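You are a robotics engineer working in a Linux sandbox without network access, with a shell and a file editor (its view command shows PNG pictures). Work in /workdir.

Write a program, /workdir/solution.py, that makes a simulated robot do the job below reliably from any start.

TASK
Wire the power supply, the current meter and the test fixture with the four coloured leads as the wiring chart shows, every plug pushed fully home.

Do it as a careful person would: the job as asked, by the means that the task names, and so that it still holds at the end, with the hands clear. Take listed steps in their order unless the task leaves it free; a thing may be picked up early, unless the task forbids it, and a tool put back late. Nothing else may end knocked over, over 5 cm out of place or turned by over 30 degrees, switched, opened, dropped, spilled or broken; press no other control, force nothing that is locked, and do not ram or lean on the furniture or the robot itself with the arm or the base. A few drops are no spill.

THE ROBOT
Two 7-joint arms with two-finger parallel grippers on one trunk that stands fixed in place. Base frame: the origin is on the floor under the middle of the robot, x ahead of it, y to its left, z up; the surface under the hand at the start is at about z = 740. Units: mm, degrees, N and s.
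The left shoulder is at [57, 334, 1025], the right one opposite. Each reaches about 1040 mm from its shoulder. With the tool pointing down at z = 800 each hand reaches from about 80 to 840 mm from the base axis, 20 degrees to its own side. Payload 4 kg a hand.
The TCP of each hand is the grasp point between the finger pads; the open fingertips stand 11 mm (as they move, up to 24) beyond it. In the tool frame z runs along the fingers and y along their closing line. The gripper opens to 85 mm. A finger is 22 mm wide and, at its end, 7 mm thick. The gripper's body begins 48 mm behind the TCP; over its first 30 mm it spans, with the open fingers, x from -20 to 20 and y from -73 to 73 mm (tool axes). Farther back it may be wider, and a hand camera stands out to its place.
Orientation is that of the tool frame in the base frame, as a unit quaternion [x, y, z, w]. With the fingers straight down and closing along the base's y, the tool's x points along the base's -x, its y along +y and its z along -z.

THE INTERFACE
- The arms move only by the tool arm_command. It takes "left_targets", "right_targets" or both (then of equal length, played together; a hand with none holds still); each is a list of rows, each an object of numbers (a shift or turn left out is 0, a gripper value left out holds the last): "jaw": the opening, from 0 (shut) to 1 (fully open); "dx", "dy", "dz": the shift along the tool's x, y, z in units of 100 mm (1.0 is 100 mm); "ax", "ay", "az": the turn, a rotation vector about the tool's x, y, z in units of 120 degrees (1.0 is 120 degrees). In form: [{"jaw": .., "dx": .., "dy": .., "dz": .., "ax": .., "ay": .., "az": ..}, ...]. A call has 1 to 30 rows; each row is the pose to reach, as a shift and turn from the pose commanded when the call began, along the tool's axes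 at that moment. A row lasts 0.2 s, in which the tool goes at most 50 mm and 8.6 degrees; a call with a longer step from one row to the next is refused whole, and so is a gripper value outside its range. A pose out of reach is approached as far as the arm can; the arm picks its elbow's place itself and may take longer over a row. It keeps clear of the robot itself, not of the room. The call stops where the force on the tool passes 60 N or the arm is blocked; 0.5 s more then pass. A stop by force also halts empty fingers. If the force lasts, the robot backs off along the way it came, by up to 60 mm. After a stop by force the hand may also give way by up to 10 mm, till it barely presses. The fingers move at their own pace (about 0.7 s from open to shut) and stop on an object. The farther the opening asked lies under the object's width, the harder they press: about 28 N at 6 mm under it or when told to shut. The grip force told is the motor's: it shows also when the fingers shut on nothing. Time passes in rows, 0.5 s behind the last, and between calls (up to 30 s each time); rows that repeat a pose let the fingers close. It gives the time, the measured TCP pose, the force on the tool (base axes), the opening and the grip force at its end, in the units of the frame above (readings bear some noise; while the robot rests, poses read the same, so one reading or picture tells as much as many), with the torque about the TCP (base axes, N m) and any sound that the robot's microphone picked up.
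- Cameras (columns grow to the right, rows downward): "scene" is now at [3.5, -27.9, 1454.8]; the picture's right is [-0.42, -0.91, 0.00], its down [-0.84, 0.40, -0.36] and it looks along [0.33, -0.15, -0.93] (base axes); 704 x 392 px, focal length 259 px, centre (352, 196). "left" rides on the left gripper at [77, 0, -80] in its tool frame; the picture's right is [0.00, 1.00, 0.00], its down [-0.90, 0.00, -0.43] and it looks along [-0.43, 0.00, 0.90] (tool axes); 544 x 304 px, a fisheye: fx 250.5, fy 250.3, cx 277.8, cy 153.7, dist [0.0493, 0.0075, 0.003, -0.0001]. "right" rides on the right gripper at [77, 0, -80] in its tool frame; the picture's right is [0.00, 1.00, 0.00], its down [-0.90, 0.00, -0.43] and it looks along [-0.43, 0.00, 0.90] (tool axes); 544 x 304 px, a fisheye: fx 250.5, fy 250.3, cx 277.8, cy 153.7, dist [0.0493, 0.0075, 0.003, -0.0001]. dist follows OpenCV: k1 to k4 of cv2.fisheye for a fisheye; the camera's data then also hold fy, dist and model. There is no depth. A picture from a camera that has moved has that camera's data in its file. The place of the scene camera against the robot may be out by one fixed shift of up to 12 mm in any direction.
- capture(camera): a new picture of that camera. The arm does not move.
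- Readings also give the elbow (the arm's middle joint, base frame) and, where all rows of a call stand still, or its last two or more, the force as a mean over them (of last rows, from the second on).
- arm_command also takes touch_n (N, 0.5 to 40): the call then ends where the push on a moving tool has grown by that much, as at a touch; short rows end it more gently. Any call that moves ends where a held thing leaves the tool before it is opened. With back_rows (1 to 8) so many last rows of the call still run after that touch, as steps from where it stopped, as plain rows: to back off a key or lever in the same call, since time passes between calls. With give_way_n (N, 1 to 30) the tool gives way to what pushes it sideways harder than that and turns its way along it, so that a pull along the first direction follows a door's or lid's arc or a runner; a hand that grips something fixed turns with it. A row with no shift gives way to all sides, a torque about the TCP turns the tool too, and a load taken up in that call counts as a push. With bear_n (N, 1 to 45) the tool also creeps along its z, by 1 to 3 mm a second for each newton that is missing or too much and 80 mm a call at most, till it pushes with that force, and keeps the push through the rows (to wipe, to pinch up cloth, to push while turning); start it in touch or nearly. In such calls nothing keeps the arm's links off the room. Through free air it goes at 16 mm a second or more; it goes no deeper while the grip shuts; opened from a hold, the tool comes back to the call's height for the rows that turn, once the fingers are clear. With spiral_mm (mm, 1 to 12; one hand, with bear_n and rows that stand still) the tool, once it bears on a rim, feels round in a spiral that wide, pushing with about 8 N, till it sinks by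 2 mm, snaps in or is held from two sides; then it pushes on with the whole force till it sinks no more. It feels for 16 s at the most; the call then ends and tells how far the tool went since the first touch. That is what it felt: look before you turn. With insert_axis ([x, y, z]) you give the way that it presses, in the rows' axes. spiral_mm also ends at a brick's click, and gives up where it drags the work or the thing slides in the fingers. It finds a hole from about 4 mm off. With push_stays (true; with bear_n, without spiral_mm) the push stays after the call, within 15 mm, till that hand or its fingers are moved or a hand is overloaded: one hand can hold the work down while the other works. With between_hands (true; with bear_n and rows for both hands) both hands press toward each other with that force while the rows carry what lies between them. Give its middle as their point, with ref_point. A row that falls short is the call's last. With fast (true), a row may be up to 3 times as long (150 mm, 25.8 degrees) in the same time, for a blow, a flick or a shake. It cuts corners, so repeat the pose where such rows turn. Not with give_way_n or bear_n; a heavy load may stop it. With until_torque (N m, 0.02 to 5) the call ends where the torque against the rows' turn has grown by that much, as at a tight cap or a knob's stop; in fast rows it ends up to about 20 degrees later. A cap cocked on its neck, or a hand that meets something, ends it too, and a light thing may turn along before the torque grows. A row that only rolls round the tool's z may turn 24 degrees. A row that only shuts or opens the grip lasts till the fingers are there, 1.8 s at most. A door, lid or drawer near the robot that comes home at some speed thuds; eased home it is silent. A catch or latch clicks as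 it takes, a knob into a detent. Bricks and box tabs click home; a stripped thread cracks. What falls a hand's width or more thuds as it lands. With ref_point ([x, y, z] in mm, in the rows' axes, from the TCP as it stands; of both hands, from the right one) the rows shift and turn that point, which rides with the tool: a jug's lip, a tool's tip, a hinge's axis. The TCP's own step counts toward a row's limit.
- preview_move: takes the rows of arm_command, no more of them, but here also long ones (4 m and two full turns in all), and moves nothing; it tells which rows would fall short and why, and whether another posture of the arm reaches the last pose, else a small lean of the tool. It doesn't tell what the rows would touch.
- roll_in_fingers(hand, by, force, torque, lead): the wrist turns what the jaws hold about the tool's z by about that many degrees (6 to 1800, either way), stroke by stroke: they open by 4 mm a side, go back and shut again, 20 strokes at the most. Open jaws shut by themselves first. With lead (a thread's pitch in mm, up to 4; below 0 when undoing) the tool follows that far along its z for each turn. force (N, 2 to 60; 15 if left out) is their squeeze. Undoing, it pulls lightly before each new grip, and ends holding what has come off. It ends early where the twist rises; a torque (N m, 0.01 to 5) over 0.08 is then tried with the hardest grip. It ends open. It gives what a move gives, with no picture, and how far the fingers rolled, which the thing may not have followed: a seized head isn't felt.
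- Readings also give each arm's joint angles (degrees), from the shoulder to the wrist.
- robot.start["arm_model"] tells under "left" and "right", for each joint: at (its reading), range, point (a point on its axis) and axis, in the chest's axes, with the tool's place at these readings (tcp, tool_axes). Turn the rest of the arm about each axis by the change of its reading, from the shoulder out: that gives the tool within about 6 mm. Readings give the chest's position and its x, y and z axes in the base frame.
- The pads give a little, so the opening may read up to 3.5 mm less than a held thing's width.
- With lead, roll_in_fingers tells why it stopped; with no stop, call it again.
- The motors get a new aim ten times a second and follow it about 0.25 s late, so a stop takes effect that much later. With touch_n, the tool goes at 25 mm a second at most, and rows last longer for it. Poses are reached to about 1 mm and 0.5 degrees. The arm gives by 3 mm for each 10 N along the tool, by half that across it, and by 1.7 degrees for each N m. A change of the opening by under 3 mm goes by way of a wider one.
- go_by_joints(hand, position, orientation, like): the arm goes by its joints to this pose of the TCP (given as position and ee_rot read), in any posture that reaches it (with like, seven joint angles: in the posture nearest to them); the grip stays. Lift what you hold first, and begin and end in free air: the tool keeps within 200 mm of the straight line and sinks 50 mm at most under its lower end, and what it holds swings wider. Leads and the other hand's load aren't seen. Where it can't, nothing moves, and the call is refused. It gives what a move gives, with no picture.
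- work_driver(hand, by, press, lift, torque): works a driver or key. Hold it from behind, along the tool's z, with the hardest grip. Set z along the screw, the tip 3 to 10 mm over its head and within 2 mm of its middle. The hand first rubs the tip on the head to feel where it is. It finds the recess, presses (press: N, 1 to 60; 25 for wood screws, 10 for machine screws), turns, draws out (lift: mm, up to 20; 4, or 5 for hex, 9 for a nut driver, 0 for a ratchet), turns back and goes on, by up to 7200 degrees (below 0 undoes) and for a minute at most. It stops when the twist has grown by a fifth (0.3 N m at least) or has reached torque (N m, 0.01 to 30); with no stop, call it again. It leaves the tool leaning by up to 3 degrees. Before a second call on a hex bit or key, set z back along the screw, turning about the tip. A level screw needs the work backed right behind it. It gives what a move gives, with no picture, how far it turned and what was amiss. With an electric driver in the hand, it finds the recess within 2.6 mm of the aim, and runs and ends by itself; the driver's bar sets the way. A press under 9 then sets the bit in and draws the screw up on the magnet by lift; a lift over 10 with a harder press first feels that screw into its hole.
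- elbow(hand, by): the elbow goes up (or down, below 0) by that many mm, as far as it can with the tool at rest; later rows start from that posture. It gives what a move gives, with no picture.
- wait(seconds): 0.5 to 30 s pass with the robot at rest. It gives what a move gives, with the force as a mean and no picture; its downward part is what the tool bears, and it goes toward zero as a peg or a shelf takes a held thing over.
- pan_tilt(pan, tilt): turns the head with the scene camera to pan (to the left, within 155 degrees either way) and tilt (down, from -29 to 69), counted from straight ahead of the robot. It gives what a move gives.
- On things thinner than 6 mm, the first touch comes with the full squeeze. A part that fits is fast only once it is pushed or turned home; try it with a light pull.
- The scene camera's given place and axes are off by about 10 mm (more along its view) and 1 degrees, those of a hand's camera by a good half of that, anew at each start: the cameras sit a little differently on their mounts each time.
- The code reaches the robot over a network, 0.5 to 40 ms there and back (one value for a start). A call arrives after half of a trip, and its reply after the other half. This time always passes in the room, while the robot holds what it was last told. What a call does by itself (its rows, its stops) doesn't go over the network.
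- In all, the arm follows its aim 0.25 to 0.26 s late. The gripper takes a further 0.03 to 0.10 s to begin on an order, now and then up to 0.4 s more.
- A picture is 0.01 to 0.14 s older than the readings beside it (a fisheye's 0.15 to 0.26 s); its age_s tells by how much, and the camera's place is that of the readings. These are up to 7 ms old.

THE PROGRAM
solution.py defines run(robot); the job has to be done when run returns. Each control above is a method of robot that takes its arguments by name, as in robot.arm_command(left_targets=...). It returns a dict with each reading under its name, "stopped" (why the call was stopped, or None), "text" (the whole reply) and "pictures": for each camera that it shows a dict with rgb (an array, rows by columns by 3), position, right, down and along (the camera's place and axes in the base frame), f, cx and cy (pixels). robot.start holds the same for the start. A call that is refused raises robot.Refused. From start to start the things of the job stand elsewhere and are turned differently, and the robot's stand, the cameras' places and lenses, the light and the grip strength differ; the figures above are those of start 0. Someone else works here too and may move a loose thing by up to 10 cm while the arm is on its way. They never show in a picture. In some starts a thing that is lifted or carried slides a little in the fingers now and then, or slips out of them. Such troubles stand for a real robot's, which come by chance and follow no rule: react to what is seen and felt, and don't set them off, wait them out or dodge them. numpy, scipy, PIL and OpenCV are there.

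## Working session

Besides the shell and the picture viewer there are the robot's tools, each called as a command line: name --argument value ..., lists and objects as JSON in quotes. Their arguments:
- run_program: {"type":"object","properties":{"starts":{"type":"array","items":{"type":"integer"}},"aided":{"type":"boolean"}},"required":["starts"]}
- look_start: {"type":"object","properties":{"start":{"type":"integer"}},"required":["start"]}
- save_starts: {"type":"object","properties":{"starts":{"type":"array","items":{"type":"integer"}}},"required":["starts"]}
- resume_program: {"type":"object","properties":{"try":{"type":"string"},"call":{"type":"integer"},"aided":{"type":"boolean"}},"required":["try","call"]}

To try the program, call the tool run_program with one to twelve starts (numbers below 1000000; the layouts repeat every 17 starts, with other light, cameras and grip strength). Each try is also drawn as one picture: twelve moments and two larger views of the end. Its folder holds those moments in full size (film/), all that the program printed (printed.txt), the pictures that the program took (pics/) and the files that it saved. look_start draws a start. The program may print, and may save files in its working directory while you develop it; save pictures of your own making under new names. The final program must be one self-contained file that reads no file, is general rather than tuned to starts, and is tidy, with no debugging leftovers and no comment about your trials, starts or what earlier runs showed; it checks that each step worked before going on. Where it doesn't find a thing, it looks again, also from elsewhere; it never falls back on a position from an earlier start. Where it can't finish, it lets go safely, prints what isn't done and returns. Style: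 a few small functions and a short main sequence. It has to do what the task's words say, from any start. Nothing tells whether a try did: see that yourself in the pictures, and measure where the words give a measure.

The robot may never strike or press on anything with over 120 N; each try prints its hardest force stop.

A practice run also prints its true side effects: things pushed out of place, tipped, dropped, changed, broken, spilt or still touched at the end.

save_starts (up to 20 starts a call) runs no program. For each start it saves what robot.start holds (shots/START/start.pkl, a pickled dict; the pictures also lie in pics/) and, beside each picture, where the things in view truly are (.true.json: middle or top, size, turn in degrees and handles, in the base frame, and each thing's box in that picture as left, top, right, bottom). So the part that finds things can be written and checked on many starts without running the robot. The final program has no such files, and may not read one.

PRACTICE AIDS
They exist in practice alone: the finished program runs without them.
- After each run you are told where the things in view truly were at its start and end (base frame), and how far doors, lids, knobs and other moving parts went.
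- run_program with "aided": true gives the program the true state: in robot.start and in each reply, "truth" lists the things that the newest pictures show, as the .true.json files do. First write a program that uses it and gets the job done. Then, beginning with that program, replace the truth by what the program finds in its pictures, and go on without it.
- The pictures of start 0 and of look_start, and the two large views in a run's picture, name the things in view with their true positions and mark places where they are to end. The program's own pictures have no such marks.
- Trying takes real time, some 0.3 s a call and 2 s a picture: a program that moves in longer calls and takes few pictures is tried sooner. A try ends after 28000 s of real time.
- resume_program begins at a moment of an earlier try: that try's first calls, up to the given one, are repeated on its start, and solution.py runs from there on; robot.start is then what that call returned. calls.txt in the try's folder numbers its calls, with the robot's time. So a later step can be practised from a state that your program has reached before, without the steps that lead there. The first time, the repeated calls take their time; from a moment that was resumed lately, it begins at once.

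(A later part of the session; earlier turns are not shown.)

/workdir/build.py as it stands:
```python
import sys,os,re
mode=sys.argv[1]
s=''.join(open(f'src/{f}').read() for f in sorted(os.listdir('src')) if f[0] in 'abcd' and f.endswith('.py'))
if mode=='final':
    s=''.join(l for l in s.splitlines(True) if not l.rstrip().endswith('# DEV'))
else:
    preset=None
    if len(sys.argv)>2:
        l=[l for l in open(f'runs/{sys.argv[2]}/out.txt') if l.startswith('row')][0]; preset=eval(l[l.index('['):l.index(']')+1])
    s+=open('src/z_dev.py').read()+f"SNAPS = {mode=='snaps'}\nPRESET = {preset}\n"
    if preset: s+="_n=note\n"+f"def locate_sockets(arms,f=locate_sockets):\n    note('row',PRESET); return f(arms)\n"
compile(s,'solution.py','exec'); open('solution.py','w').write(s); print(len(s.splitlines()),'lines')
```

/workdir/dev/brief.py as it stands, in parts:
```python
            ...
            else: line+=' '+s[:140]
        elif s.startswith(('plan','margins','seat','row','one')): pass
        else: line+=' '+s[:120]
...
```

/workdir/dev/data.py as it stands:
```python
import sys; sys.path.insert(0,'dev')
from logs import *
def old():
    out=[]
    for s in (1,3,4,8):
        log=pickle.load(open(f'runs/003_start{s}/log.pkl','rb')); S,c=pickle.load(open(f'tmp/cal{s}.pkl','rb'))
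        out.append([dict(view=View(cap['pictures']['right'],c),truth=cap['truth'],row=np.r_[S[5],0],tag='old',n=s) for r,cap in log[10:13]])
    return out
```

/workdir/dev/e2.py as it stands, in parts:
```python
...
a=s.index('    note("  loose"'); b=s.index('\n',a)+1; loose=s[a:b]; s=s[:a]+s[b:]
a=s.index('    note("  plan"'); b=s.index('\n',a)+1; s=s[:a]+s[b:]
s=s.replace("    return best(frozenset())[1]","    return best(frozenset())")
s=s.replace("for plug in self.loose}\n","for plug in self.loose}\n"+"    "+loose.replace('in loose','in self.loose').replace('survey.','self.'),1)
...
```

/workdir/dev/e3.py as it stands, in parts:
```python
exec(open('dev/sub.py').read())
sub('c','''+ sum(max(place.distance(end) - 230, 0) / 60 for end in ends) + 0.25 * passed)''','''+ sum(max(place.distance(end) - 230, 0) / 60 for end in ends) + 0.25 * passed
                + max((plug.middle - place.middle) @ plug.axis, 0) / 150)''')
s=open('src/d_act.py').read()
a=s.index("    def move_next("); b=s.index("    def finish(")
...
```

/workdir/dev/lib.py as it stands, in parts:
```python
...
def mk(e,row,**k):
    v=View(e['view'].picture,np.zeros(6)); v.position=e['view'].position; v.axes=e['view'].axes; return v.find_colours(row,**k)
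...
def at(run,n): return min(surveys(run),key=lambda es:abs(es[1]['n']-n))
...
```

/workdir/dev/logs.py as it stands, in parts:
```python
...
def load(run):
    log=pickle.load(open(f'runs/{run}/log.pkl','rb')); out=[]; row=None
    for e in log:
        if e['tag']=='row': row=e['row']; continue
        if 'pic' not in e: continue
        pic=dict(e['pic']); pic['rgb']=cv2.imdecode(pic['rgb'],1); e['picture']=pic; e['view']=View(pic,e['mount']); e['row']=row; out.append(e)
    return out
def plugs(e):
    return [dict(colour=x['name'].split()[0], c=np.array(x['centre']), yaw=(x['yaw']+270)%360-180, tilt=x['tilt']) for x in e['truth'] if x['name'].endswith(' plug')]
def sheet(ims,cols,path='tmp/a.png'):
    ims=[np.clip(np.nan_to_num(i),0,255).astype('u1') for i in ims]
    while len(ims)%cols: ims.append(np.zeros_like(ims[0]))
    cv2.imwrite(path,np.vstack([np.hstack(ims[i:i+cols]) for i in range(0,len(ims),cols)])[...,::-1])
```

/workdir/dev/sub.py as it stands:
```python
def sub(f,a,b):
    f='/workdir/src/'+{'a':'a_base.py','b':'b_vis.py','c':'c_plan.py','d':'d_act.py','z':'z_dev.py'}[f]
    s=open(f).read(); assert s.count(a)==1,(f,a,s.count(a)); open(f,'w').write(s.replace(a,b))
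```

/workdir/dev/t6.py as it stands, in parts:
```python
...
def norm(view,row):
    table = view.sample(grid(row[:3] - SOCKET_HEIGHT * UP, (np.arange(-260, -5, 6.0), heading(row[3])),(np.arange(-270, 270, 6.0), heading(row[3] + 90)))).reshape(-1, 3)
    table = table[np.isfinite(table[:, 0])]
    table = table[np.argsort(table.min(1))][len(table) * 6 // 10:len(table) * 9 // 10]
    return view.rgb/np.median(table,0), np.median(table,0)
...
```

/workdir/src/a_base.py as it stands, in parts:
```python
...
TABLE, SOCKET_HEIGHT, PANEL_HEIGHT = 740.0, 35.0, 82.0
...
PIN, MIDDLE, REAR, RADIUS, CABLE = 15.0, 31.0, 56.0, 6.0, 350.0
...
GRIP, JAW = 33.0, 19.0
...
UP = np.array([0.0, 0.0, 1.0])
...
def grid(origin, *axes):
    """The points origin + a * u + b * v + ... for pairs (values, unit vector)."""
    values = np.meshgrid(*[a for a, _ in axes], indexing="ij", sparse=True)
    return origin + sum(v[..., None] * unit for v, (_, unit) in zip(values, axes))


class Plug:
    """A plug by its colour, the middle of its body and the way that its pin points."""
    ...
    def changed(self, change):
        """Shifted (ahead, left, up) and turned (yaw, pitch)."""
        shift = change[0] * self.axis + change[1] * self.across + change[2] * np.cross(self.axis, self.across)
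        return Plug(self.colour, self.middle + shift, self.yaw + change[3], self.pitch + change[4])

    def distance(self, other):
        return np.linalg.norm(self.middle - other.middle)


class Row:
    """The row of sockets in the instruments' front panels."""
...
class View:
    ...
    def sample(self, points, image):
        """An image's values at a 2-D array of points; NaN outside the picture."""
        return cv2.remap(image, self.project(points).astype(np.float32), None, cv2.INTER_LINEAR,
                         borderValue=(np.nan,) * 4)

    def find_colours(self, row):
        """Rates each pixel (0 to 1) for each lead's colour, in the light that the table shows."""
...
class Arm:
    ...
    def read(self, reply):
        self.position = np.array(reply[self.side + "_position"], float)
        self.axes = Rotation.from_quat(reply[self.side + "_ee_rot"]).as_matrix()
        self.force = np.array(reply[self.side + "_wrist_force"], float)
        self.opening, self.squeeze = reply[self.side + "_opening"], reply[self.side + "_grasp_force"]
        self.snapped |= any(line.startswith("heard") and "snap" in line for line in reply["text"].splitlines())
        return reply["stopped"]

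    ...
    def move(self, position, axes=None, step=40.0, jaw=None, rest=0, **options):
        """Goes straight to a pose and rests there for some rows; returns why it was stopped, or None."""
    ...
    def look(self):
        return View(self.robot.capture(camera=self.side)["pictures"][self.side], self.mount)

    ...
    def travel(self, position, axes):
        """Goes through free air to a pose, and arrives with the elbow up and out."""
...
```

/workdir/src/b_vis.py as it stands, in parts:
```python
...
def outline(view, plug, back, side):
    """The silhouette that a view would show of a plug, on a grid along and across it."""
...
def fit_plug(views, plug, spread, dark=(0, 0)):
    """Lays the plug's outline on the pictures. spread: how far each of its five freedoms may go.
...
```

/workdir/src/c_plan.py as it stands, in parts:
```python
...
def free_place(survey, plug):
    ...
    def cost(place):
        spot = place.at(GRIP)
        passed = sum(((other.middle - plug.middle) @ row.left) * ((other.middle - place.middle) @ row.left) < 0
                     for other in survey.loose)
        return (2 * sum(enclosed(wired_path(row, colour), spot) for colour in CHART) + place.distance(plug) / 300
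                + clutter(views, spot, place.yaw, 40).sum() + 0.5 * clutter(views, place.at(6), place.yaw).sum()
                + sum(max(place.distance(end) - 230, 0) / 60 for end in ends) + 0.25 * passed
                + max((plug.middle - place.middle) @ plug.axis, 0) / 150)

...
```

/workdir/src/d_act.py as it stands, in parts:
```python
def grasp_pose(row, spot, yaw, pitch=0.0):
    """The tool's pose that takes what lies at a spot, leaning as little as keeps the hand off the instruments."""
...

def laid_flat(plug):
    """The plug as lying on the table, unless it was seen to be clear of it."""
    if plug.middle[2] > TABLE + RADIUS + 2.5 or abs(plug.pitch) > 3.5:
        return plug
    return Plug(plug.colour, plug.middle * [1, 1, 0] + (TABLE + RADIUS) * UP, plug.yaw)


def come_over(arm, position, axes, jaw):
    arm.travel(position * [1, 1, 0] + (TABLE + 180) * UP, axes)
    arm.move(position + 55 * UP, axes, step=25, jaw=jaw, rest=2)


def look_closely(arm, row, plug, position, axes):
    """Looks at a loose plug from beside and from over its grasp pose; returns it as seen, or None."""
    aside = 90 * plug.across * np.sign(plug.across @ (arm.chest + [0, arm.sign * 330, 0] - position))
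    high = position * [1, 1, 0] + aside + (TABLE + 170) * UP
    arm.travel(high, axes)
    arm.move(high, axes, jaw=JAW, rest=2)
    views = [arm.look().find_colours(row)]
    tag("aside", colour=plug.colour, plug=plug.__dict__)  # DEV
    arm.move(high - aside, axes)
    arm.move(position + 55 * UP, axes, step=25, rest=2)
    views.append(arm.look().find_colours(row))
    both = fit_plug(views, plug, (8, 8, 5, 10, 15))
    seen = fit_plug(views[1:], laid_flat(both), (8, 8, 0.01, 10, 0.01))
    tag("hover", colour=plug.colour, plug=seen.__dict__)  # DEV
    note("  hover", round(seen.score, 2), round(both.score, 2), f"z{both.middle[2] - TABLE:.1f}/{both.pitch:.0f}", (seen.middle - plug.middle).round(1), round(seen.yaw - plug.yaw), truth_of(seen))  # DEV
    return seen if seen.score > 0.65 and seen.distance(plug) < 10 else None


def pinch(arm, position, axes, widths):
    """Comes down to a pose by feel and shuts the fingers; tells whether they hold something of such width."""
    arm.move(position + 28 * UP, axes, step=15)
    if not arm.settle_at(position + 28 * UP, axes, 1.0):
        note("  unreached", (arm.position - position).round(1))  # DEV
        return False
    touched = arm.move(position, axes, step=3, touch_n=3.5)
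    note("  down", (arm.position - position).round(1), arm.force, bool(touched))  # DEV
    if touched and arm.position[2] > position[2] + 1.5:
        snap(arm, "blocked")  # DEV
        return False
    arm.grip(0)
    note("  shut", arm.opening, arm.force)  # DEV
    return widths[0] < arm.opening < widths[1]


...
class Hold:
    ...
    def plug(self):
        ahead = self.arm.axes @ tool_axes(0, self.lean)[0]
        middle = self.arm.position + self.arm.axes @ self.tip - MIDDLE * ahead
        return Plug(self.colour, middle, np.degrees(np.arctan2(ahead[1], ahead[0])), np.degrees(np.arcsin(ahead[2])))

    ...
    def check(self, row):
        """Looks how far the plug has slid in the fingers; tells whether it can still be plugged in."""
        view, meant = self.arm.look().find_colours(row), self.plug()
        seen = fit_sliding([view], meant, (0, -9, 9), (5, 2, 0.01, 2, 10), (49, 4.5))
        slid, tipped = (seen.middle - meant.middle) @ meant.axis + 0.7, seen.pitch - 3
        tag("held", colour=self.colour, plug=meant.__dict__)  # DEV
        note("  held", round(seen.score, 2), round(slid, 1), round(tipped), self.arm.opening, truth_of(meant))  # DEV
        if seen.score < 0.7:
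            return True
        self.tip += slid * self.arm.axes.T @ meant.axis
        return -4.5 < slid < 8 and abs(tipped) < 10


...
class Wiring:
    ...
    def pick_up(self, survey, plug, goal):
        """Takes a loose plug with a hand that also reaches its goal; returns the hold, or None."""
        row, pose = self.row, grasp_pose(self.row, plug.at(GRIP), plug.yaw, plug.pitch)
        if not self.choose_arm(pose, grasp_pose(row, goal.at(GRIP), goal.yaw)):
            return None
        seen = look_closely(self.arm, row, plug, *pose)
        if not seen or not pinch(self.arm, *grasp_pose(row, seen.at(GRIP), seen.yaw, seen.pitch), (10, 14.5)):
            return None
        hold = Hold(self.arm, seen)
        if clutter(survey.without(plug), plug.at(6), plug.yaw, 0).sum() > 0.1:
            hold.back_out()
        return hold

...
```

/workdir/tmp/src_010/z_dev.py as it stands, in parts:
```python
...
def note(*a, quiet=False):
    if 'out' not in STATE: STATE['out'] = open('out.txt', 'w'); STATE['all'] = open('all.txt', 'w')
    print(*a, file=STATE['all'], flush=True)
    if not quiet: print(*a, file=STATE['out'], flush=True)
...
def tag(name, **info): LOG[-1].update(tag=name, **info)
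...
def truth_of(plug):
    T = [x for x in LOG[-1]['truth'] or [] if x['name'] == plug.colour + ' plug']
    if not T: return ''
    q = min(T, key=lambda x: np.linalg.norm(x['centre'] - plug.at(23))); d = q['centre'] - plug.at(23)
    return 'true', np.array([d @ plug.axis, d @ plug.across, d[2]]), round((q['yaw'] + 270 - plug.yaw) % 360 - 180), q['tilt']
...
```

```bash
cd /workdir && python3 dev/brief.py 012_start52 012_start42 012_start51 | cut -c1-250
```

```text
== 012_start52
 cl
c31 t=55 n0 ASIDE blue [-93. 125. -28.] [-111.  210.  -29.] h0.99 z5.8/6 w12.0 laid [-110.  210.   10.] cl
c54 t=116 n0 yellow [ -70 -144 -31] -29 fixture 12 V h0.99 z5.9/3 w12.4 H0.92/0.2/0 e5.2 o0.1,0.8 p14.1S cl
c81 t=159 n1 black [-177 54 -30] -9 fixture GND h0.92 z7.0/3T[1.9,0.3,1.]87 w12.1 H0.95/1.7/-2 e1.1 o-0.3,0.8 p15.5S cl
c108 t=209 n2 blue [-63 48 -29] 19 supply 5 V h0.99 z6.5/5T[2.2,0.7,-1.2]90 w11.8 H0.87/0.3/-3T[2.3,0.1,-1.5]87 e-1.1 o0.6,4.0 p9.5! o0.8,-0.3 p10.3! o3.8,-0.2 p10.5! laid [-64.  47.  12.] FAILED cl
c143 t=302 n2 blue [-63 47 -31] 5 supply 5 V h0.99 z5.9/5T[2.,0.8,-0.6]90 w11.9 H0.88/0.4/1 e4.4 o0.2,0.8 p14.7S cl
c170 t=348 n3 red [-83 94 -29] -41 supply 12 V h0.99 z6.2/5 w12.5 H0.88/0.6/-3T[1.4,0.5,-0.6]85 e-0.5 o0.4,4.5 p9.3! o1.9,-2.4 p15.2S clblu0.3,
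c197 t=409 n4 red [-94 55 -30] -38 meter AMP h0.99 z5.9/5 w12.6 H0.88/0.9/-3T[1.0,-0.1,-0.0]85 e-0.4 o0.4,2.4 p10.0! o0.2,1.3 p10.2! laid [-94.  55.   8.] FAILED cl
c231 t=471 n4 red [-93 53 -30] -24 meter AMP h0.99 z5.6/5 w12.3 H0.89/0.7/-3T[1.1,0.2,-0.8]85 e-0.8 o1.7,4.3 p8.7! o0.9,-3.0 p15.0S cl
c259 t=531 n5 black [-137 -50 -31] 35 supply GND h0.98 z4.5/5 w12.5 H0.91/0.5/-3T[0.4,0.4,3.3]101 e0.1 o1.9,-3.2 p9.2! o-0.7,0.7 p10.0! o1.5,0.5 p15.0S cl
c287 t=618 n6 yellow [ -93 -232 -31] -14 meter COM h0.99 z5.5/4 w12.6 H0.92/1.9/-4T[1.9,-0.3,0.7]86 e1.8 o-1.4,0.4 p12.0! o-0.2,-1.9 p16.2S cl
c317 t=695 n7 blue [-62 255 -29] 7 fixture 5 V h0.99 z6.6/4T[1.9,0.6,-1.1]90 w12.2 H0.88/0.9/-2T[2.6,0.3,-0.7]86 e-1.5 o0.4,4.1 p8.2! o0.3,1.7 p8.8! laid [-62. 256.   8.] FAILED cl
c351 t=791 n7 blue [-61 253 -28] 31 fixture 5 V h0.99 z5.7/3 w12.2 H0.89/1.9/1T[3.4,0.5,-0.4]90 e3.6 o0.3,0.8 p14.0S cl
c379 t=848 n8 END call 380 t=855
== 012_start42
 clbla0.3,bla0.2,
c31 t=54 n0 ASIDE yellow [ -62. -129.  -30.] [ -80. -210.  -29.] h0.99 z6.3/4 w12.3 laid [ -81. -210.    7.] clbla0.3,
c52 t=106 n0 yellow [-41 -53 -30] 0 fixture 12 V h0.99 z6.6/7 w12.5 backed 12.5 [-0.6 -0.4  0.1] H0.93/0.1/-6T[0.2,-0.1,-0.7]84 e-0.6 o0.6,5.2 p8.9! o0.2,0.0 p8.6! laid [-74. -52.   8.] FAILED cl
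c88 t=194 n0 yellow [-74 -53 -30] 2 fixture 12 V h0.99 z6.1/6 w12.3 H0.93/1.5/-5T[1.3,-0.1,-0.5]84 e-0.0 o0.8,4.9 p9.3! o-1.3,1.7 p9.4! laid [-75. -52.   7.] FAILED cl
c119 t=268 n0 blue [-98 131 -30] -2 supply 5 V h0.99 z7.1/6T[1.5,0.8,-1.9]90 w11.9 H0.88/0.4/-4T[2.0,-0.1,-1.9]85 e-1.2 o1.2,5.5 p8.4! o-0.3,0.5 p8.7! laid [-100.  134.    7.] FAILED cl
c152 t=336 n0 yellow [-76 -53 -31] 4 fixture 12 V h0.99 z5.7/6 w12.5 H0.91/1.3/-4T[0.7,-0.3,0.0]85 e0.2 o1.4,4.5 p9.3! o1.0,-2.9 p15.9S cl
c179 t=398 n1 blue [-100 133 -28] 1 supply 5 V h0.99 z7.2/5T[1.7,0.7,-1.8]90 w12.1 H0.9/0.9/-4T[2.1,-0.5,-2.5]85 e-1.1 o0.5,4.1 p9.2! o-0.9,-3.0 p15.3S cl
c207 t=454 n2 red [-98 71 -30] -32 supply 12 V h0.99 z6.5/5 w12.4 H0.89/0.6/-3T[1.3,-0.2,-1.4]85 e-0.7 o1.0,3.7 p8.8! o-0.1,1.1 p9.1! laid [-98.  73.   6.] FAILED cl
c239 t=526 n2 red [-137 3 -27] -52 supply 12 V h0.99 z6.9/6T[1.1,-0.,-1.7]90 w12.3 backed 12.3 [-1.2  0.7 -0.6] H0.89/-0.2/-4T[0.8,-0.1,-2.1]85 e-0.8 o1.6,4.0 p8.7! o1.6,-2.3 p10.3! o2.9,0.9 p10.4! laid [-159.   30.    6.] FAILED cl
c276 t=626 n2 black [-48 -98 -31] 11 fixture GND h0.97 z5.4/9 w11.8 backed 11.8 [ 1.  -0.2  0.2] H0.95/2.2/-9T[1.7,-0.6,-0.3]81 e0.6 o0.2,4.4 p9.8! o0.9,-1.5 p9.9! laid [ -81. -102.    7.] FAILED cl
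c310 t=701 n2 black [ -83 -105 -32] 13 fixture GND h0.98 z5.0/8 w12.1 H0.94/2.0/-7T[1.7,0.2,-0.3]82 e0.7 o0.3,5.0 p9.6! o-0.8,-1.0 p9.4! laid [ -83. -105.    5.] FAILED cl
c343 t=771 n2 red [-159 30 -29] -52 supply 12 V h0.99 z6.3/5 w12.5 H0.91/0.7/-3T[0.4,-0.1,-1.5]85 e-0.1 o0.2,3.9 p10.2! o-0.8,-2.9 p15.9S cl
c372 t=835 n3 red [-99 72 -28] -66 meter AMP h0.99 z7.9/-3T[0.,1.3,1.]82 w12.6 H0.91/2.2/-4T[0.2,0.0,0.8]82 e3.6 o0.1,0.6 p11.5! o0.0,2.0 p11.4! laid [-98.  72.   7.] FAILED cl
c404 t=912 n3 black [ -83 -107 -33] 16 fixture GND h0.97 z5.5/6 w12.4 backed 11.7 [-0.3 -0.5 -0.6] H0.94/1.4/-7T[1.0,-0.4,-0.1]84 e-0.2 o1.2,2.9 p9.4! o-0.1,-4.0 p16.0S cl
c435 t=972 n4 red [-98 73 -25] -66 meter AMP drag 4 0.18 [-45.  -2.   0.] 0.22 w1.4 FAILED cl
c451 t=1003 n4 red [-137 55 -26] -86 meter AMP h0.99 z10.1/-12T[0.6,1.4,-0.4]73 w12.2 H0.93/-1.4/2 e3.2 o0.5,1.5 p14.1S cl
c479 t=1052 n5 black [-71 -27 -32] 9 supply GND h0.95 z5.6/7 w12.6 H0.96/2.6/-9T[1.4,0.1,-0.9]82 e0.8 o0.8,3.7 p10.0! o0.9,-1.9 p11.7! o-1.6,-2.6 p11.6! laid [-72. -27.   7.] FAILED cl
c513 t=1141 n5 black [-72 -28 -32] 9 supply GND h0.95 z4.3/8 w12.1 H0.96/3.2/-7T[1.3,-0.1,0.9]82 e3.6 o0.2,1.1 p11.2! o-0.3,-2.1 p12.4! o1.8,-3.3 p18.1S cl
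c543 t=1216 n6 yellow [ -70 -233 -31] -31 meter COM h0.99 z6.7/3 w12.5 H0.93/1.0/0 e3.9 o0.7,0.4 p15.9S cl
c570 t=1265 n7 blue [-42 239 -29] 4 fixture 5 V h0.99 z6.9/4 w12.5 H0.9/0.5/-4T[0.4,-0.1,-1.1]86 e-0.6 o2.1,3.4 p9.6! o-0.7,-3.7 p15.6S cl
c599 t=1336 n8 END call 600 t=1346
== 012_start51
 cl
c31 t=53 n0 ASIDE black [-174.  -87.  -33.] [-230. -111.  -29.] h0.94 z4.7/8T[1.6,1.,0.2]90 w12.4 laid [-229. -112.    7.] cl
c52 t=110 n0 blue [-111 130 -30] -14 supply 5 V h0.99 z6.5/6 w12.0 H0.87/0.8/-3T[1.4,0.2,-1.1]86 e0.5 o0.6,2.5 p10.2! o0.3,-3.4 p17.5S cl
c82 t=169 n1 red [-60 91 -30] -12 supply 12 V h0.98 z6.5/7 w12.0 H0.91/1.1/-5T[0.9,-0.3,-1.0]83 e0.5 o-0.2,5.4 p9.6! o0.9,-5.6 p17.4S cl
c110 t=225 n2 red [-75 14 -29] -23 meter AMP h0.99 z6.9/5T[1.6,0.5,-1.7]90 w12.0 H0.91/0.7/-3T[0.4,-0.5,-1.1]85 e0.0 o0.6,4.1 p9.3! o0.5,-5.1 p17.2S cl
c137 t=280 n3 black [-140 -19 -32] -15 supply GND h0.97 z5.4/5 w12.0 H0.94/1.6/-6T[0.1,-0.5,0.2]86 e4.8 o-0.6,-0.7 p14.1! o1.2,-2.0 p17.9S cl
c167 t=345 n4 yellow [-109 -85 -30] 37 meter COM h0.99 z5.8/4 w12.2 H0.91/1.8/-3T[0.5,0.6,-0.1]86 e1.8 o0.0,0.6 p12.6! o-0.5,-3.8 p17.0S clbla0.2,
c195 t=408 n5 ASIDE yellow [ -56. -150.  -31.] [ -79. -210.  -29.] h0.99 z5.8/5T[1.6,0.8,-0.5]90 w12.4 laid [ -79. -210.    7.] clbla1.1,
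c219 t=455 n5 black [-194 -94 -30] -87 fixture GND drag 16 0.19 [-52.  80.   0.] 0.16 w2.6 FAILED clbla0.5,
c236 t=496 n5 yellow [-117 -154 -31] -49 fixture 12 V h0.99 z5.4/3 w12.6 H0.92/0.7/0 e3.8 o0.2,0.1 p15.9S clbla0.8,
c263 t=540 n6 black [-171 -54 -31] -68 fixture GND drag 10 0.15 [-35.  88.   0.] -0.72 w2.6 FAILED cl
c279 t=573 n6 black [-206 31 -32] -68 fixture GND h0.98 z4.4/5 w12.4 H0.92/1.9/-5T[0.2,-0.2,0.7]86 e4.2 o0.4,-2.8 p18.0S cl
c306 t=625 n7 blue [-57 222 -29] -1 fixture 5 V h0.99 z6.7/6 w12.0 H0.89/1.2/-5T[2.4,-0.5,-1.5]85 e-0.9 o1.4,3.7 p9.7! o0.4,-4.1 p15.8S cl
c334 t=687 n8 END call 335 t=696
```

```bash
cd /workdir && cat > dev/t26.py <<'E'
exec(open('dev/lib.py').read())
back, side = np.arange(4, 70, 0.2), np.arange(-10, 10.1, 0.2); A={}
for r in '012_start52 012_start42 012_start51'.split():
    for e in load(r):
        if e['tag'] in ('hover','aside') and e.get('truth'):
            row=Row(e['row'][:3],e['row'][3]); m=Plug(e['colour'],e['plug']['middle'],e['plug']['yaw']); v=mk(e,row)
            T=[q for q in plugs(e) if q['colour']==m.colour]; q=min(T,key=lambda q:np.linalg.norm(q['c']-m.at(23)))
            if abs(q['tilt']-90)>0 or q['c'][2]!=746: continue
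            p=Plug(m.colour,q['c'],q['yaw']); p=Plug(p.colour,p.at(MIDDLE+8),p.yaw)
            p=fit_plug([v],p,(.01,3,.01,3,.01))
            across=np.cross(p.axis,p.middle-v.position); P=grid(p.at(0),(-back,p.axis),(side,across/np.linalg.norm(across)))
            A.setdefault((e['tag'],m.colour),[]).append((v.sample(P,v.maps[m.colour]),outline(v,p,back,side),v.sample(P,v.rgb)))
print([x for x in e['truth'] if 'plug' in x['name']][0])
ims=[]
for k in sorted(A):
    m,o,rgb=[np.nanmean([a[i] for a in A[k]],0) for i in range(3)]; print(k,len(A[k]),end=' ')
    for im in (np.dstack([m*255]*3),rgb):
        im=np.ascontiguousarray(np.clip(im,0,255).astype('u1')); c,_=cv2.findContours((o>.5).astype('u1'),cv2.RETR_LIST,cv2.CHAIN_APPROX_NONE); cv2.drawContours(im,c,-1,(0,255,0),1); ims.append(im)
sheet(ims,8)
E
python3 dev/t26.py
```

```text
{'name': 'blue plug', 'centre': [497.0, -83.0, 776.0], 'size': [12.0, 12.0, 47.0], 'yaw': -90.0, 'tilt': 90, 'foot_top_z': [770.0, 783.0]}
('aside', 'black') 9 ('aside', 'blue') 9 ('aside', 'red') 8 ('aside', 'yellow') 10 ('hover', 'black') 9 ('hover', 'blue') 9 ('hover', 'red') 8 ('hover', 'yellow') 10 
```

View /workdir/tmp/a.png

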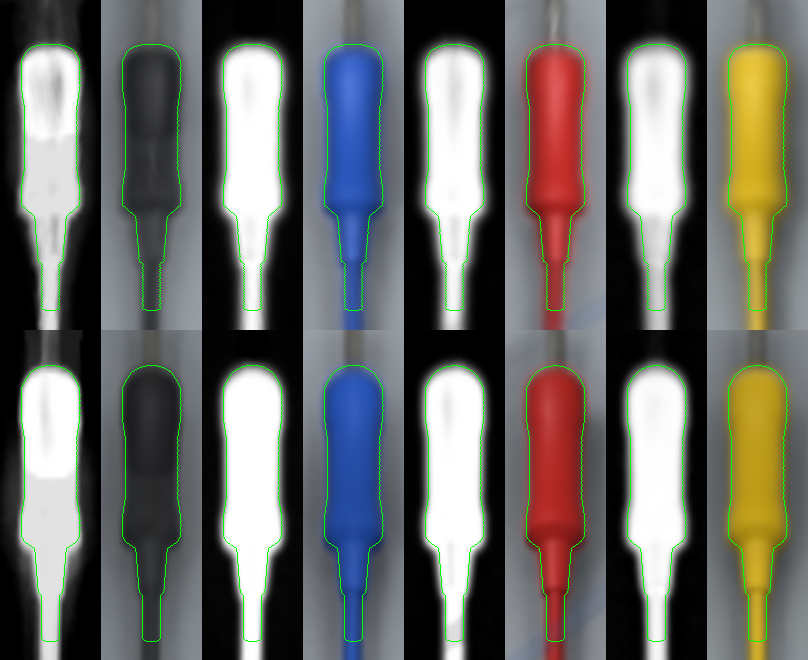

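```bash
cd /workdir && cat > dev/t27.py <<'E'
exec(open('dev/lib.py').read())
R=[]
for r in sys.argv[1:]:
    L=[e for e in load(r) if e['tag'] in ('hover','aside')]
    for ea,eb in zip(L[::2],L[1::2]):
        row=Row(ea['row'][:3],ea['row'][3]); m=Plug(ea['colour'],ea['plug']['middle'],ea['plug']['yaw'],ea['plug']['pitch']); va,vb=mk(ea,row),mk(eb,row)
        T=[q for q in plugs(eb) if q['colour']==m.colour]; q=min(T,key=lambda q:np.linalg.norm(q['c']-m.at(23)))
        b=fit_plug([vb],laid_flat(m),(8,8,.01,10,.01)); a=fit_plug([va],b,(8,8,.01,10,.01))
        s=va.position-b.middle; sl=s@b.across/s[2]
        h=b.middle[2]-TABLE-(a.middle-b.middle)@b.across/sl; th=b.pitch-(a.yaw-b.yaw)/sl
        R.append((h,th,q['c'][2]-TABLE-8*np.sin(np.radians(q['tilt']-90)),q['tilt']-90,m.colour=='black',a.score,b.score,sl))
R=np.array(R)
for k in (0,1):
    Q=R[(R[:,4]==k)&(R[:,3]==0)]; print(len(Q),Q[:,:2].mean(0),Q[:,:2].std(0),Q[:,1].round(0),Q[:,0].round(0))
print(R[R[:,3]!=0].round(1))
E
python3 dev/t27.py 012_start52 012_start42 012_start51
```

```text
27 [5.2 0.4] [0.5 0.4] [ 0.  1.  0. -0. -0.  0.  0.  1.  0.  1.  1.  1. -0.  1. -0.  1.  1.  0.  0.  0.  0.  1. -0.  1.  1.  1.  1.] [4. 5. 6. 5. 5. 5. 4. 5. 6. 5. 5. 5. 6. 5. 6. 5. 6. 5. 6. 6. 5. 5. 6. 5. 5. 5. 6.]
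9 [3.8 0.2] [0.6 1. ] [ 1. -0.  1.  0.  0. -1. -1. -0.  2.] [4. 4. 4. 5. 4. 3. 3. 4. 4.]
[[  4.6  -6.7   7.4  -3.    1.    0.8   0.9   0.4]
 [  4.6  -1.7   6.3  -2.    0.    1.    1.    0.4]
 [  7.2  -7.9   8.1  -8.    0.    1.    1.   -0.4]
 [  9.7 -18.1  10.3 -17.    0.    1.    1.   -0.4]]
```

```bash
cd /workdir && cat > dev/e4.py <<'E'
exec(open('dev/sub.py').read())
s=open('src/d_act.py').read()
a=s.index("def laid_flat("); b=s.index("def come_over(")
s=s[:a]+'''def resting(plug):
    """The plug as seen, but level if it is nearly so, and no lower than the table lets it lie."""
    pitch = plug.pitch - np.clip(plug.pitch, -1, 1)
    height = max(plug.middle[2], TABLE + RADIUS + 13 * np.sin(np.radians(abs(pitch))))
    return Plug(plug.colour, np.r_[plug.middle[:2], height], plug.yaw, pitch)


'''+s[b:]
a=s.index("def look_closely("); b=s.index("def pinch(")
s=s[:a]+'''def look_closely(arm, row, plug, position, axes):
    """Looks at a loose plug from beside and from over its grasp pose; returns it as seen, or None."""
    def fit(view, guess):
        return fit_plug([view], guess, (8, 8, 0.01, 10, 0.01))

    aside = 100 * plug.across * np.sign(plug.across @ (arm.chest + [0, arm.sign * 330, 0] - position))
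    high = position * [1, 1, 0] + (TABLE + 170) * UP
    arm.travel(high + aside, axes)
    arm.move(high + aside, axes, jaw=JAW, rest=2)
    beside = arm.look().find_colours(row)
    tag("aside", colour=plug.colour, plug=plug.__dict__)  # DEV
    arm.move(high, axes)
    arm.move(position + 55 * UP, axes, step=25, rest=2)
    over = arm.look().find_colours(row)
    seen = fit(over, resting(plug))
    other, sight = fit(beside, seen), beside.position - seen.middle
    if other.score > 0.75:
        parallax = np.array([(seen.middle - other.middle) @ seen.across, (seen.yaw - other.yaw + 180) % 360 - 180])
        up, pitch = parallax * sight[2] / (sight @ seen.across)
        note("  stereo", round(other.score, 2), f"z{seen.middle[2] + up - TABLE:.1f}/{seen.pitch + pitch:.0f}")  # DEV
        seen = fit(over, resting(seen.changed([0, 0, up, 0, pitch])))
    tag("hover", colour=plug.colour, plug=seen.__dict__)  # DEV
    note("  hover", round(seen.score, 2), round(other.score, 2), f"z{seen.middle[2] - TABLE:.1f}/{seen.pitch:.0f}", (seen.middle - plug.middle).round(1), round(seen.yaw - plug.yaw), truth_of(seen))  # DEV
    return seen if seen.score > 0.65 and seen.distance(plug) < 12 else None


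'''+s[b:]
open('src/d_act.py','w').write(s)
sub('d','grasp_pose(self.row, plug.at(GRIP), plug.yaw, plug.pitch)','grasp_pose(self.row, resting(plug).at(GRIP), plug.yaw, plug.pitch)')
sub('d','seen.pitch - 3','seen.pitch - 3.5')
E
python3 dev/e4.py; sed -i "s/elif s.startswith(('plan',/elif s.startswith(('stereo','plan',/" dev/brief.py; grep -B1 "pushed 18" runs/012_start42/all.txt | grep -v "^--" | cut -c1-110 | paste - - | sed 's/arm_command.*touch://; s/, .stopped.*pushed/ pushed/' | grep -v snap
```

```text
    # 75  [9.9, 0.6, 5.2]' pushed 18 8.9  12.1
    # 106  [9.9, 0.8, 4.9]' pushed 18 9.3  12.3
    # 139  [10.1, 1.2, 5.5]' pushed 18 8.4  11.9
    # 171  [9.7, 1.4, 4.5]' pushed 18 9.3  11.9
    # 199  [10.6, 0.5, 4.1]' pushed 18 9.2  12.6
    # 226  [9.6, 1.0, 3.7]' pushed 18 8.8  12.3
    # 262  [9.6, 1.6, 4.0]' pushed 18 8.7  12.3
    # 297  [10.3, 0.2, 4.4]' pushed 18 9.8  11.8
    # 330  [10.0, 0.3, 5.0]' pushed 18 9.6  12.1
    # 364  [10.6, 0.2, 3.9]' pushed 18 10.2  12.1
    # 391  [5.2, 0.1, 0.6]' pushed 18 11.5  12.5
    # 427  [9.2, 1.2, 2.9]' pushed 18 9.4  11.7
    # 499  [9.9, 0.8, 3.7]' pushed 18 10.0  12.6
    # 534  [8.2, 0.2, 1.1]' pushed 18 11.2  12.1
    # 591  [10.6, 2.1, 3.4]' pushed 18 9.6  12.5
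```

```bash
cd /workdir && cat > solution.py <<'E'
import numpy as np
from scipy.spatial.transform import Rotation
def run(robot):
    s=robot.start; side='left' if s['left_grasp_force']>5 else 'right'
    def show(name,r):
        R=Rotation.from_quat(r[side+'_ee_rot']); c=robot.capture(camera=side); p=np.array(r[side+'_position'])
        q=min([x for x in c['truth'] if 'plug' in x['name']],key=lambda x:np.linalg.norm(x['centre']-p))
        print(name,p,'lean %.1f'%np.degrees(np.arcsin(-R.as_matrix()[2,0])),r[side+'_wrist_force'],r[side+'_wrist_torque'],q['centre'],q['yaw'],q['tilt'],[l[:150] for l in r['text'].split('\n') if l.startswith(('heard','stopped','the '))])
        return R.as_matrix()
    R=show('start',s)
    for k in range(2):
        d=R.T@[1,0,0]
        try:
            r=robot.arm_command(**{side+'_targets':[{}]*10},bear_n=20,give_way_n=1,insert_axis=d.tolist()); R=show('bear+give',r)
        except robot.Refused as e:
            print('refused',e); break
E
```

```text
(no output)
```

resume_program --try "012_start42" --call 106 --aided true

```text
start 42: the program ran to its end; ended at 238 s after 5 calls; force stops 0; side effects: lt yellow lead a is still touched; picture: runs/013_start42/film.png
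truly, at the start (base frame, mm): blue lead middle [343.0, 136.0, 744.0]; blue plug middle [466.0, 172.0, 746.0], turned -89.0 degrees; blue plug middle [466.0, 94.0, 746.0], turned -92.0 degrees; red lead middle [340.0, 63.0, 742.0]; red plug middle [465.0, 30.0, 746.0], turned -122.0 degrees; red plug middle [423.0, -36.0, 746.0], turned -122.0 degrees; black lead middle [383.0, -87.0, 743.0]; black plug middle [508.0, -56.0, 746.0], turned -94.0 degrees; black plug middle [503.0, -134.0, 746.0], turned -94.0 degrees; yellow lead middle [390.0, -119.0, 742.0]; yellow plug middle [524.0, -89.0, 746.0], turned -89.0 degrees; yellow plug middle [501.0, -166.0, 746.0], turned -95.0 degrees; flash module middle [454.0, 290.0, 767.0], turned -90.0 degrees; thumb nut middle [394.0, 260.0, 764.0], turned -90.0 degrees; large heat sink middle [555.0, 285.0, 755.0], turned -90.0 degrees; thumb nut middle [348.0, 260.0, 764.0], turned -90.0 degrees
truly, at the end (base frame, mm): blue lead middle [343.0, 136.0, 744.0]; blue plug middle [466.0, 172.0, 746.0], turned -89.0 degrees; blue plug middle [466.0, 94.0, 746.0], turned -92.0 degrees; red lead middle [340.0, 63.0, 742.0]; red plug middle [465.0, 30.0, 746.0], turned -122.0 degrees; red plug middle [423.0, -36.0, 746.0], turned -122.0 degrees; black lead middle [388.0, -107.0, 744.0]; black plug middle [507.0, -55.0, 746.0], turned -88.0 degrees; black plug middle [512.0, -133.0, 746.0], turned -81.0 degrees; yellow lead middle [397.0, -198.0, 755.0]; yellow plug middle [541.0, -201.0, 780.0], turned -90.0 degrees; yellow plug middle [480.0, -255.0, 746.0], turned -94.0 degrees; remote middle [550.0, -337.0, 748.0], turned -4.0 degrees; cartridge middle [540.0, -430.0, 748.0], turned -86.0 degrees; dongle middle [625.0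, -417.0, 748.0], turned -95.0 degrees; brown mailer left inner wall middle [414.0, -432.0, 741.0], turned to 0.0 degrees (shut 90.0, open 0.0)
truly, parts that move: brown mailer left inner wall turns from 90 (shut) to 0 (open) degrees: 0 at the start, 0 to 0 on the way, 0 at the end; brown mailer left outer wall turns from 90 (shut) to 0 (open) degrees: -0 at the start, -0 to -0 on the way, -0 at the end; brown mailer left wall top turns from 90 (shut) to 0 (open) degrees: 0 at the start, 0 to 0 on the way, 0 at the end; brown mailer left back ear turns from 90 (shut) to 0 (open) degrees: 0 at the start, 0 to 0 on the way, 0 at the end
start [ 528.  -201.3  801.6] lean 7.3 [-2.2, 0.7, -0.3] [-0.05, -0.08, 0.01] [541.0, -201.0, 779.0] -90.0 81 ['the left tool went since the first touch: [9.9, 0.8, 5.5]', 'stopped in row 2 (left hand): it sank and bears again, or is held from two sides; the commanded pose is now the measured one']
bear+give [ 529.9 -201.7  803.2] lean 3.7 [-18.6, 0.8, 3.0] [-0.01, 0.16, -0.01] [541.0, -201.0, 780.0] -90.0 78 []
bear+give [ 530.1 -201.6  803.3] lean 3.4 [-19.7, -0.7, 1.0] [-0.02, 0.29, 0.0] [541.0, -201.0, 780.0] -90.0 78 []
```

```bash
cd /workdir && cat > dev/x1.py <<'E'
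import numpy as np, re
from scipy.spatial.transform import Rotation
def run(robot):
    s=robot.start; side='left' if s['left_grasp_force']>5 else 'right'
    def show(name,r):
        R=Rotation.from_quat(r[side+'_ee_rot']); c=robot.capture(camera=side); p=np.array(r[side+'_position'])
        q=min([x for x in c['truth'] if 'plug' in x['name']],key=lambda x:np.linalg.norm(x['centre']-p))
        print(name,p,'lean %.1f'%np.degrees(np.arcsin(-R.as_matrix()[2,0])),r[side+'_wrist_force'],r[side+'_wrist_torque'],q['centre'],q['yaw'],q['tilt'],[l[-20:] for l in r['text'].split('\n') if l.startswith(('heard','the '))])
        return R.as_matrix()
    R=show('start',s); o=eval(re.search(r'first touch: (\[.*?\])',s['text'])[1]); dz=o[2]+.5
    v=R.T@[-.5,0,-dz]/100; ay=-TURN*dz/120
    ref=(R.T@[0,0,0]+[0,0,17]).tolist()
    r=robot.arm_command(**{side+'_targets':[dict(dx=v[0]*k/4,dy=v[1]*k/4,dz=v[2]*k/4,ay=ay*k/4) for k in (1,2,3,4)]},ref_point=ref); R=show('lowered',r)
    r=robot.arm_command(**{side+'_targets':[{}]*2},bear_n=22,spiral_mm=5,insert_axis=(R.T@[1,0,0]).tolist()); R=show('pushed',r)
E
(cat dev/x1.py; echo TURN=0) > solution.py
```

```text
(no output)
```

resume_program --try "012_start42" --call 106 --aided true

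```text
start 42: the program ran to its end; ended at 241 s after 5 calls; force stops 0; side effects: lt yellow lead a is still touched; picture: runs/014_start42/film.png
truly, at the start (base frame, mm): blue lead middle [343.0, 136.0, 744.0]; blue plug middle [466.0, 172.0, 746.0], turned -89.0 degrees; blue plug middle [466.0, 94.0, 746.0], turned -92.0 degrees; red lead middle [340.0, 63.0, 742.0]; red plug middle [465.0, 30.0, 746.0], turned -122.0 degrees; red plug middle [423.0, -36.0, 746.0], turned -122.0 degrees; black lead middle [383.0, -87.0, 743.0]; black plug middle [508.0, -56.0, 746.0], turned -94.0 degrees; black plug middle [503.0, -134.0, 746.0], turned -94.0 degrees; yellow lead middle [390.0, -119.0, 742.0]; yellow plug middle [524.0, -89.0, 746.0], turned -89.0 degrees; yellow plug middle [501.0, -166.0, 746.0], turned -95.0 degrees; flash module middle [454.0, 290.0, 767.0], turned -90.0 degrees; thumb nut middle [394.0, 260.0, 764.0], turned -90.0 degrees; large heat sink middle [555.0, 285.0, 755.0], turned -90.0 degrees; thumb nut middle [348.0, 260.0, 764.0], turned -90.0 degrees
truly, at the end (base frame, mm): blue lead middle [343.0, 136.0, 744.0]; blue plug middle [466.0, 172.0, 746.0], turned -89.0 degrees; blue plug middle [466.0, 94.0, 746.0], turned -92.0 degrees; red lead middle [340.0, 63.0, 742.0]; red plug middle [465.0, 30.0, 746.0], turned -122.0 degrees; red plug middle [423.0, -36.0, 746.0], turned -122.0 degrees; black lead middle [388.0, -107.0, 744.0]; black plug middle [507.0, -55.0, 746.0], turned -88.0 degrees; black plug middle [512.0, -133.0, 746.0], turned -81.0 degrees; yellow lead middle [397.0, -198.0, 755.0]; yellow plug middle [541.0, -201.0, 780.0], turned -91.0 degrees; yellow plug middle [480.0, -255.0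, 746.0], turned -94.0 degrees; remote middle [550.0, -337.0, 748.0], turned -4.0 degrees; cartridge middle [540.0, -430.0, 748.0], turned -86.0 degrees; dongle middle [625.0, -417.0, 748.0], turned -95.0 degrees; brown mailer left inner wall middle [414.0, -432.0, 741.0], turned to 0.0 degrees (shut 90.0, open 0.0)
truly, parts that move: brown mailer left inner wall turns from 90 (shut) to 0 (open) degrees: 0 at the start, 0 to 0 on the way, 0 at the end
start [ 528.  -201.3  801.6] lean 7.3 [-2.2, 0.7, -0.3] [-0.05, -0.08, 0.01] [541.0, -201.0, 779.0] -90.0 81 ['uch: [9.9, 0.8, 5.5]']
lowered [ 527.8 -201.5  801.2] lean 7.6 [-4.2, 4.2, 7.5] [0.11, -0.23, 0.1] [541.0, -201.0, 779.0] -89.0 82 []
pushed [ 530. -201.  803.] lean 2.9 [-1.9, -0.1, -1.4] [0.02, -0.2, 0.07] [541.0, -201.0, 780.0] -91.0 78 ['uch: [2.1, 0.9, 1.9]']
```

```bash
cd /workdir && cat > dev/x1.py <<'E'
import numpy as np, re
from scipy.spatial.transform import Rotation
def run(robot):
    s=robot.start; side='left' if s['left_grasp_force']>5 else 'right'
    def show(name,r):
        R=Rotation.from_quat(r[side+'_ee_rot']); c=robot.capture(camera=side); p=np.array(r[side+'_position'])
        q=min([x for x in c['truth'] if 'plug' in x['name']],key=lambda x:np.linalg.norm(x['centre']-p))
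        print(name,p,'lean %.1f'%np.degrees(np.arcsin(-R.as_matrix()[2,0])),r[side+'_wrist_force'],r[side+'_wrist_torque'],q['centre'],q['yaw'],q['tilt'],[l[-20:] for l in r['text'].split('\n') if l.startswith(('heard','the '))],(r['stopped'] or '')[:60])
        return R.as_matrix()
    def go(v,ay=0,n=4,**k):
        v=R.T@v/100
        return robot.arm_command(**{side+'_targets':[dict(dx=v[0]*i/n,dy=v[1]*i/n,dz=v[2]*i/n,ay=ay/120*i/n) for i in range(1,n+1)]},**k)
    R=show('start',s)
    tip=(np.array([0,0,17])+R.T@[33,0,0]).tolist()
    r=robot.arm_command(**{side+'_targets':[{}]*2},bear_n=9,spiral_mm=5,insert_axis=(R.T@[1,0,0]).tolist(),ref_point=tip); R=show('spiral',r)
    r=go([12,0,0],n=10,touch_n=24); R=show('plain',r)
    r=robot.arm_command(**{side+'_targets':[{}]*2},bear_n=22,spiral_mm=5,insert_axis=(R.T@[1,0,0]).tolist(),ref_point=tip); R=show('spiral',r)
E
cp dev/x1.py solution.py
```

```text
(no output)
```

resume_program --try "012_start42" --call 105 --aided true

```text
start 42: the program ran to its end; ended at 253 s after 7 calls; force stops 0; side effects: lt yellow lead a is still touched; picture: runs/015_start42/film.png
truly, at the start (base frame, mm): blue lead middle [343.0, 136.0, 744.0]; blue plug middle [466.0, 172.0, 746.0], turned -89.0 degrees; blue plug middle [466.0, 94.0, 746.0], turned -92.0 degrees; red lead middle [340.0, 63.0, 742.0]; red plug middle [465.0, 30.0, 746.0], turned -122.0 degrees; red plug middle [423.0, -36.0, 746.0], turned -122.0 degrees; black lead middle [383.0, -87.0, 743.0]; black plug middle [508.0, -56.0, 746.0], turned -94.0 degrees; black plug middle [503.0, -134.0, 746.0], turned -94.0 degrees; yellow lead middle [390.0, -119.0, 742.0]; yellow plug middle [524.0, -89.0, 746.0], turned -89.0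 degrees; yellow plug middle [501.0, -166.0, 746.0], turned -95.0 degrees; flash module middle [454.0, 290.0, 767.0], turned -90.0 degrees; thumb nut middle [394.0, 260.0, 764.0], turned -90.0 degrees; large heat sink middle [555.0, 285.0, 755.0], turned -90.0 degrees; thumb nut middle [348.0, 260.0, 764.0], turned -90.0 degrees
truly, at the end (base frame, mm): blue lead middle [343.0, 136.0, 744.0]; blue plug middle [466.0, 172.0, 746.0], turned -89.0 degrees; blue plug middle [466.0, 94.0, 746.0], turned -92.0 degrees; red lead middle [340.0, 63.0, 742.0]; red plug middle [465.0, 30.0, 746.0], turned -122.0 degrees; red plug middle [423.0, -36.0, 746.0], turned -122.0 degrees; black lead middle [388.0, -107.0, 743.0]; black plug middle [507.0, -55.0, 746.0], turned -88.0 degrees; black plug middle [512.0, -133.0, 746.0], turned -81.0 degrees; yellow lead middle [396.0, -197.0, 752.0]; yellow plug middle [542.0, -200.0, 777.0], turned -92.0 degrees; yellow plug middle [480.0, -255.0, 746.0], turned -94.0 degrees; remote middle [550.0, -337.0, 748.0], turned -4.0 degrees; cartridge middle [540.0, -430.0, 748.0], turned -86.0 degrees; dongle middle [625.0, -417.0, 748.0], turned -95.0 degrees; brown mailer left inner wall middle [414.0, -432.0, 741.0], turned to 0.0 degrees (shut 90.0, open 0.0)
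truly, parts that move: brown mailer left inner wall turns from 90 (shut) to 0 (open) degrees: 0 at the start, 0 to 0 on the way, 0 at the end; brown mailer left outer wall turns from 90 (shut) to 0 (open) degrees: -0 at the start, -0 to -0 on the way, -0 at the end; brown mailer left wall top turns from 90 (shut) to 0 (open) degrees: 0 at the start, 0 to 0 on the way, 0 at the end; brown mailer left back ear turns from 90 (shut) to 0 (open) degrees: 0 at the start, 0 to 0 on the way, 0 at the end
start [ 517.8 -202.   795.8] lean 9.6 [-0.8, 0.5, 0.3] [-0.02, 0.02, -0.04] [532.0, -202.0, 774.0] -90.0 83 [] stopped in row 11 (left hand): the force on the tool changed
spiral [ 527.3 -201.2  800.7] lean 9.1 [-1.7, 0.3, -0.5] [0.02, -0.06, 0.0] [541.0, -201.0, 779.0] -90.0 83 ['uch: [9.0, 1.2, 4.6]'] stopped in row 2 (left hand): it sank and bears again, or is
plain [ 527.8 -201.5  801.1] lean 8.3 [-16.4, 6.6, 5.2] [0.19, 0.13, 0.28] [541.0, -201.0, 779.0] -90.0 82 [] 
spiral [ 527.8 -198.1  798.6] lean 10.0 [-8.4, -1.1, 3.1] [-0.05, 0.05, 0.0] [542.0, -200.0, 777.0] -92.0 86 ['ch: [0.0, 3.6, -2.4]']
```

```bash
cd /workdir && python3 - <<'E'
exec(open('dev/sub.py').read())
sub('c','''max((plug.middle - place.middle) @ plug.axis, 0) / 150)''','''max((plug.middle - place.middle) @ plug.axis, 0) / 70)''')
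E
python3 dev/t25.py 0 1 8 | cut -c1-200; python3 build.py snaps
```

```text
0 23.1 yel-86>-164 blu130>130 red91>164 red14>34 bla-17>96 bla-87>-130 yel-149>0 blu205>-96 17s
   stage black (174,-87)->(200,-170) 7.7 yel-149>-164 bla-17>-130 blu130>130 red91>164 red14>34 yel-86>0 blu205>-96 bla-170>96
    [(2.5, 41.0), (2.4, 41.2), (1.2, 20.4), (1.0, 16.0), (1.3, 33.7), (0.1, 28.0), (0.6, 15.7), (1.1, 17.0)]
1 25.9 yel-144>-164 bla52>-130 red11>34 blu125>-96 red90>164 blu48>130 bla-16>96 yel-212>0 19s
   stage blue (91,125)->(110,210) 6.2 yel-144>-164 bla52>-130 blu48>130 red90>164 red11>34 bla-16>96 yel-212>0 blu210>-96
    [(1.7, 19.1), (0.7, 14.6), (0.6, 33.7), (0.1, 31.1), (0.3, 12.8), (1.3, 18.0), (1.0, 36.1), (0.4, 32.6)]
8 30.8 yel-128>-164 bla-19>-130 blu131>130 red71>164 red5>34 yel-53>0 bla-97>96 blu209>-96 18s
   stage yellow (62,-128)->(80,-230) 9.6 yel-53>-164 bla-19>-130 blu131>130 red71>164 red5>34 bla-97>96 yel-230>0 blu209>-96
    [(1.9, 45.8), (1.7, 23.2), (0.5, 17.0), (1.4, 42.6), (0.1, 36.1), (0.9, 19.4), (1.6, 22.2)]
1052 lines
```

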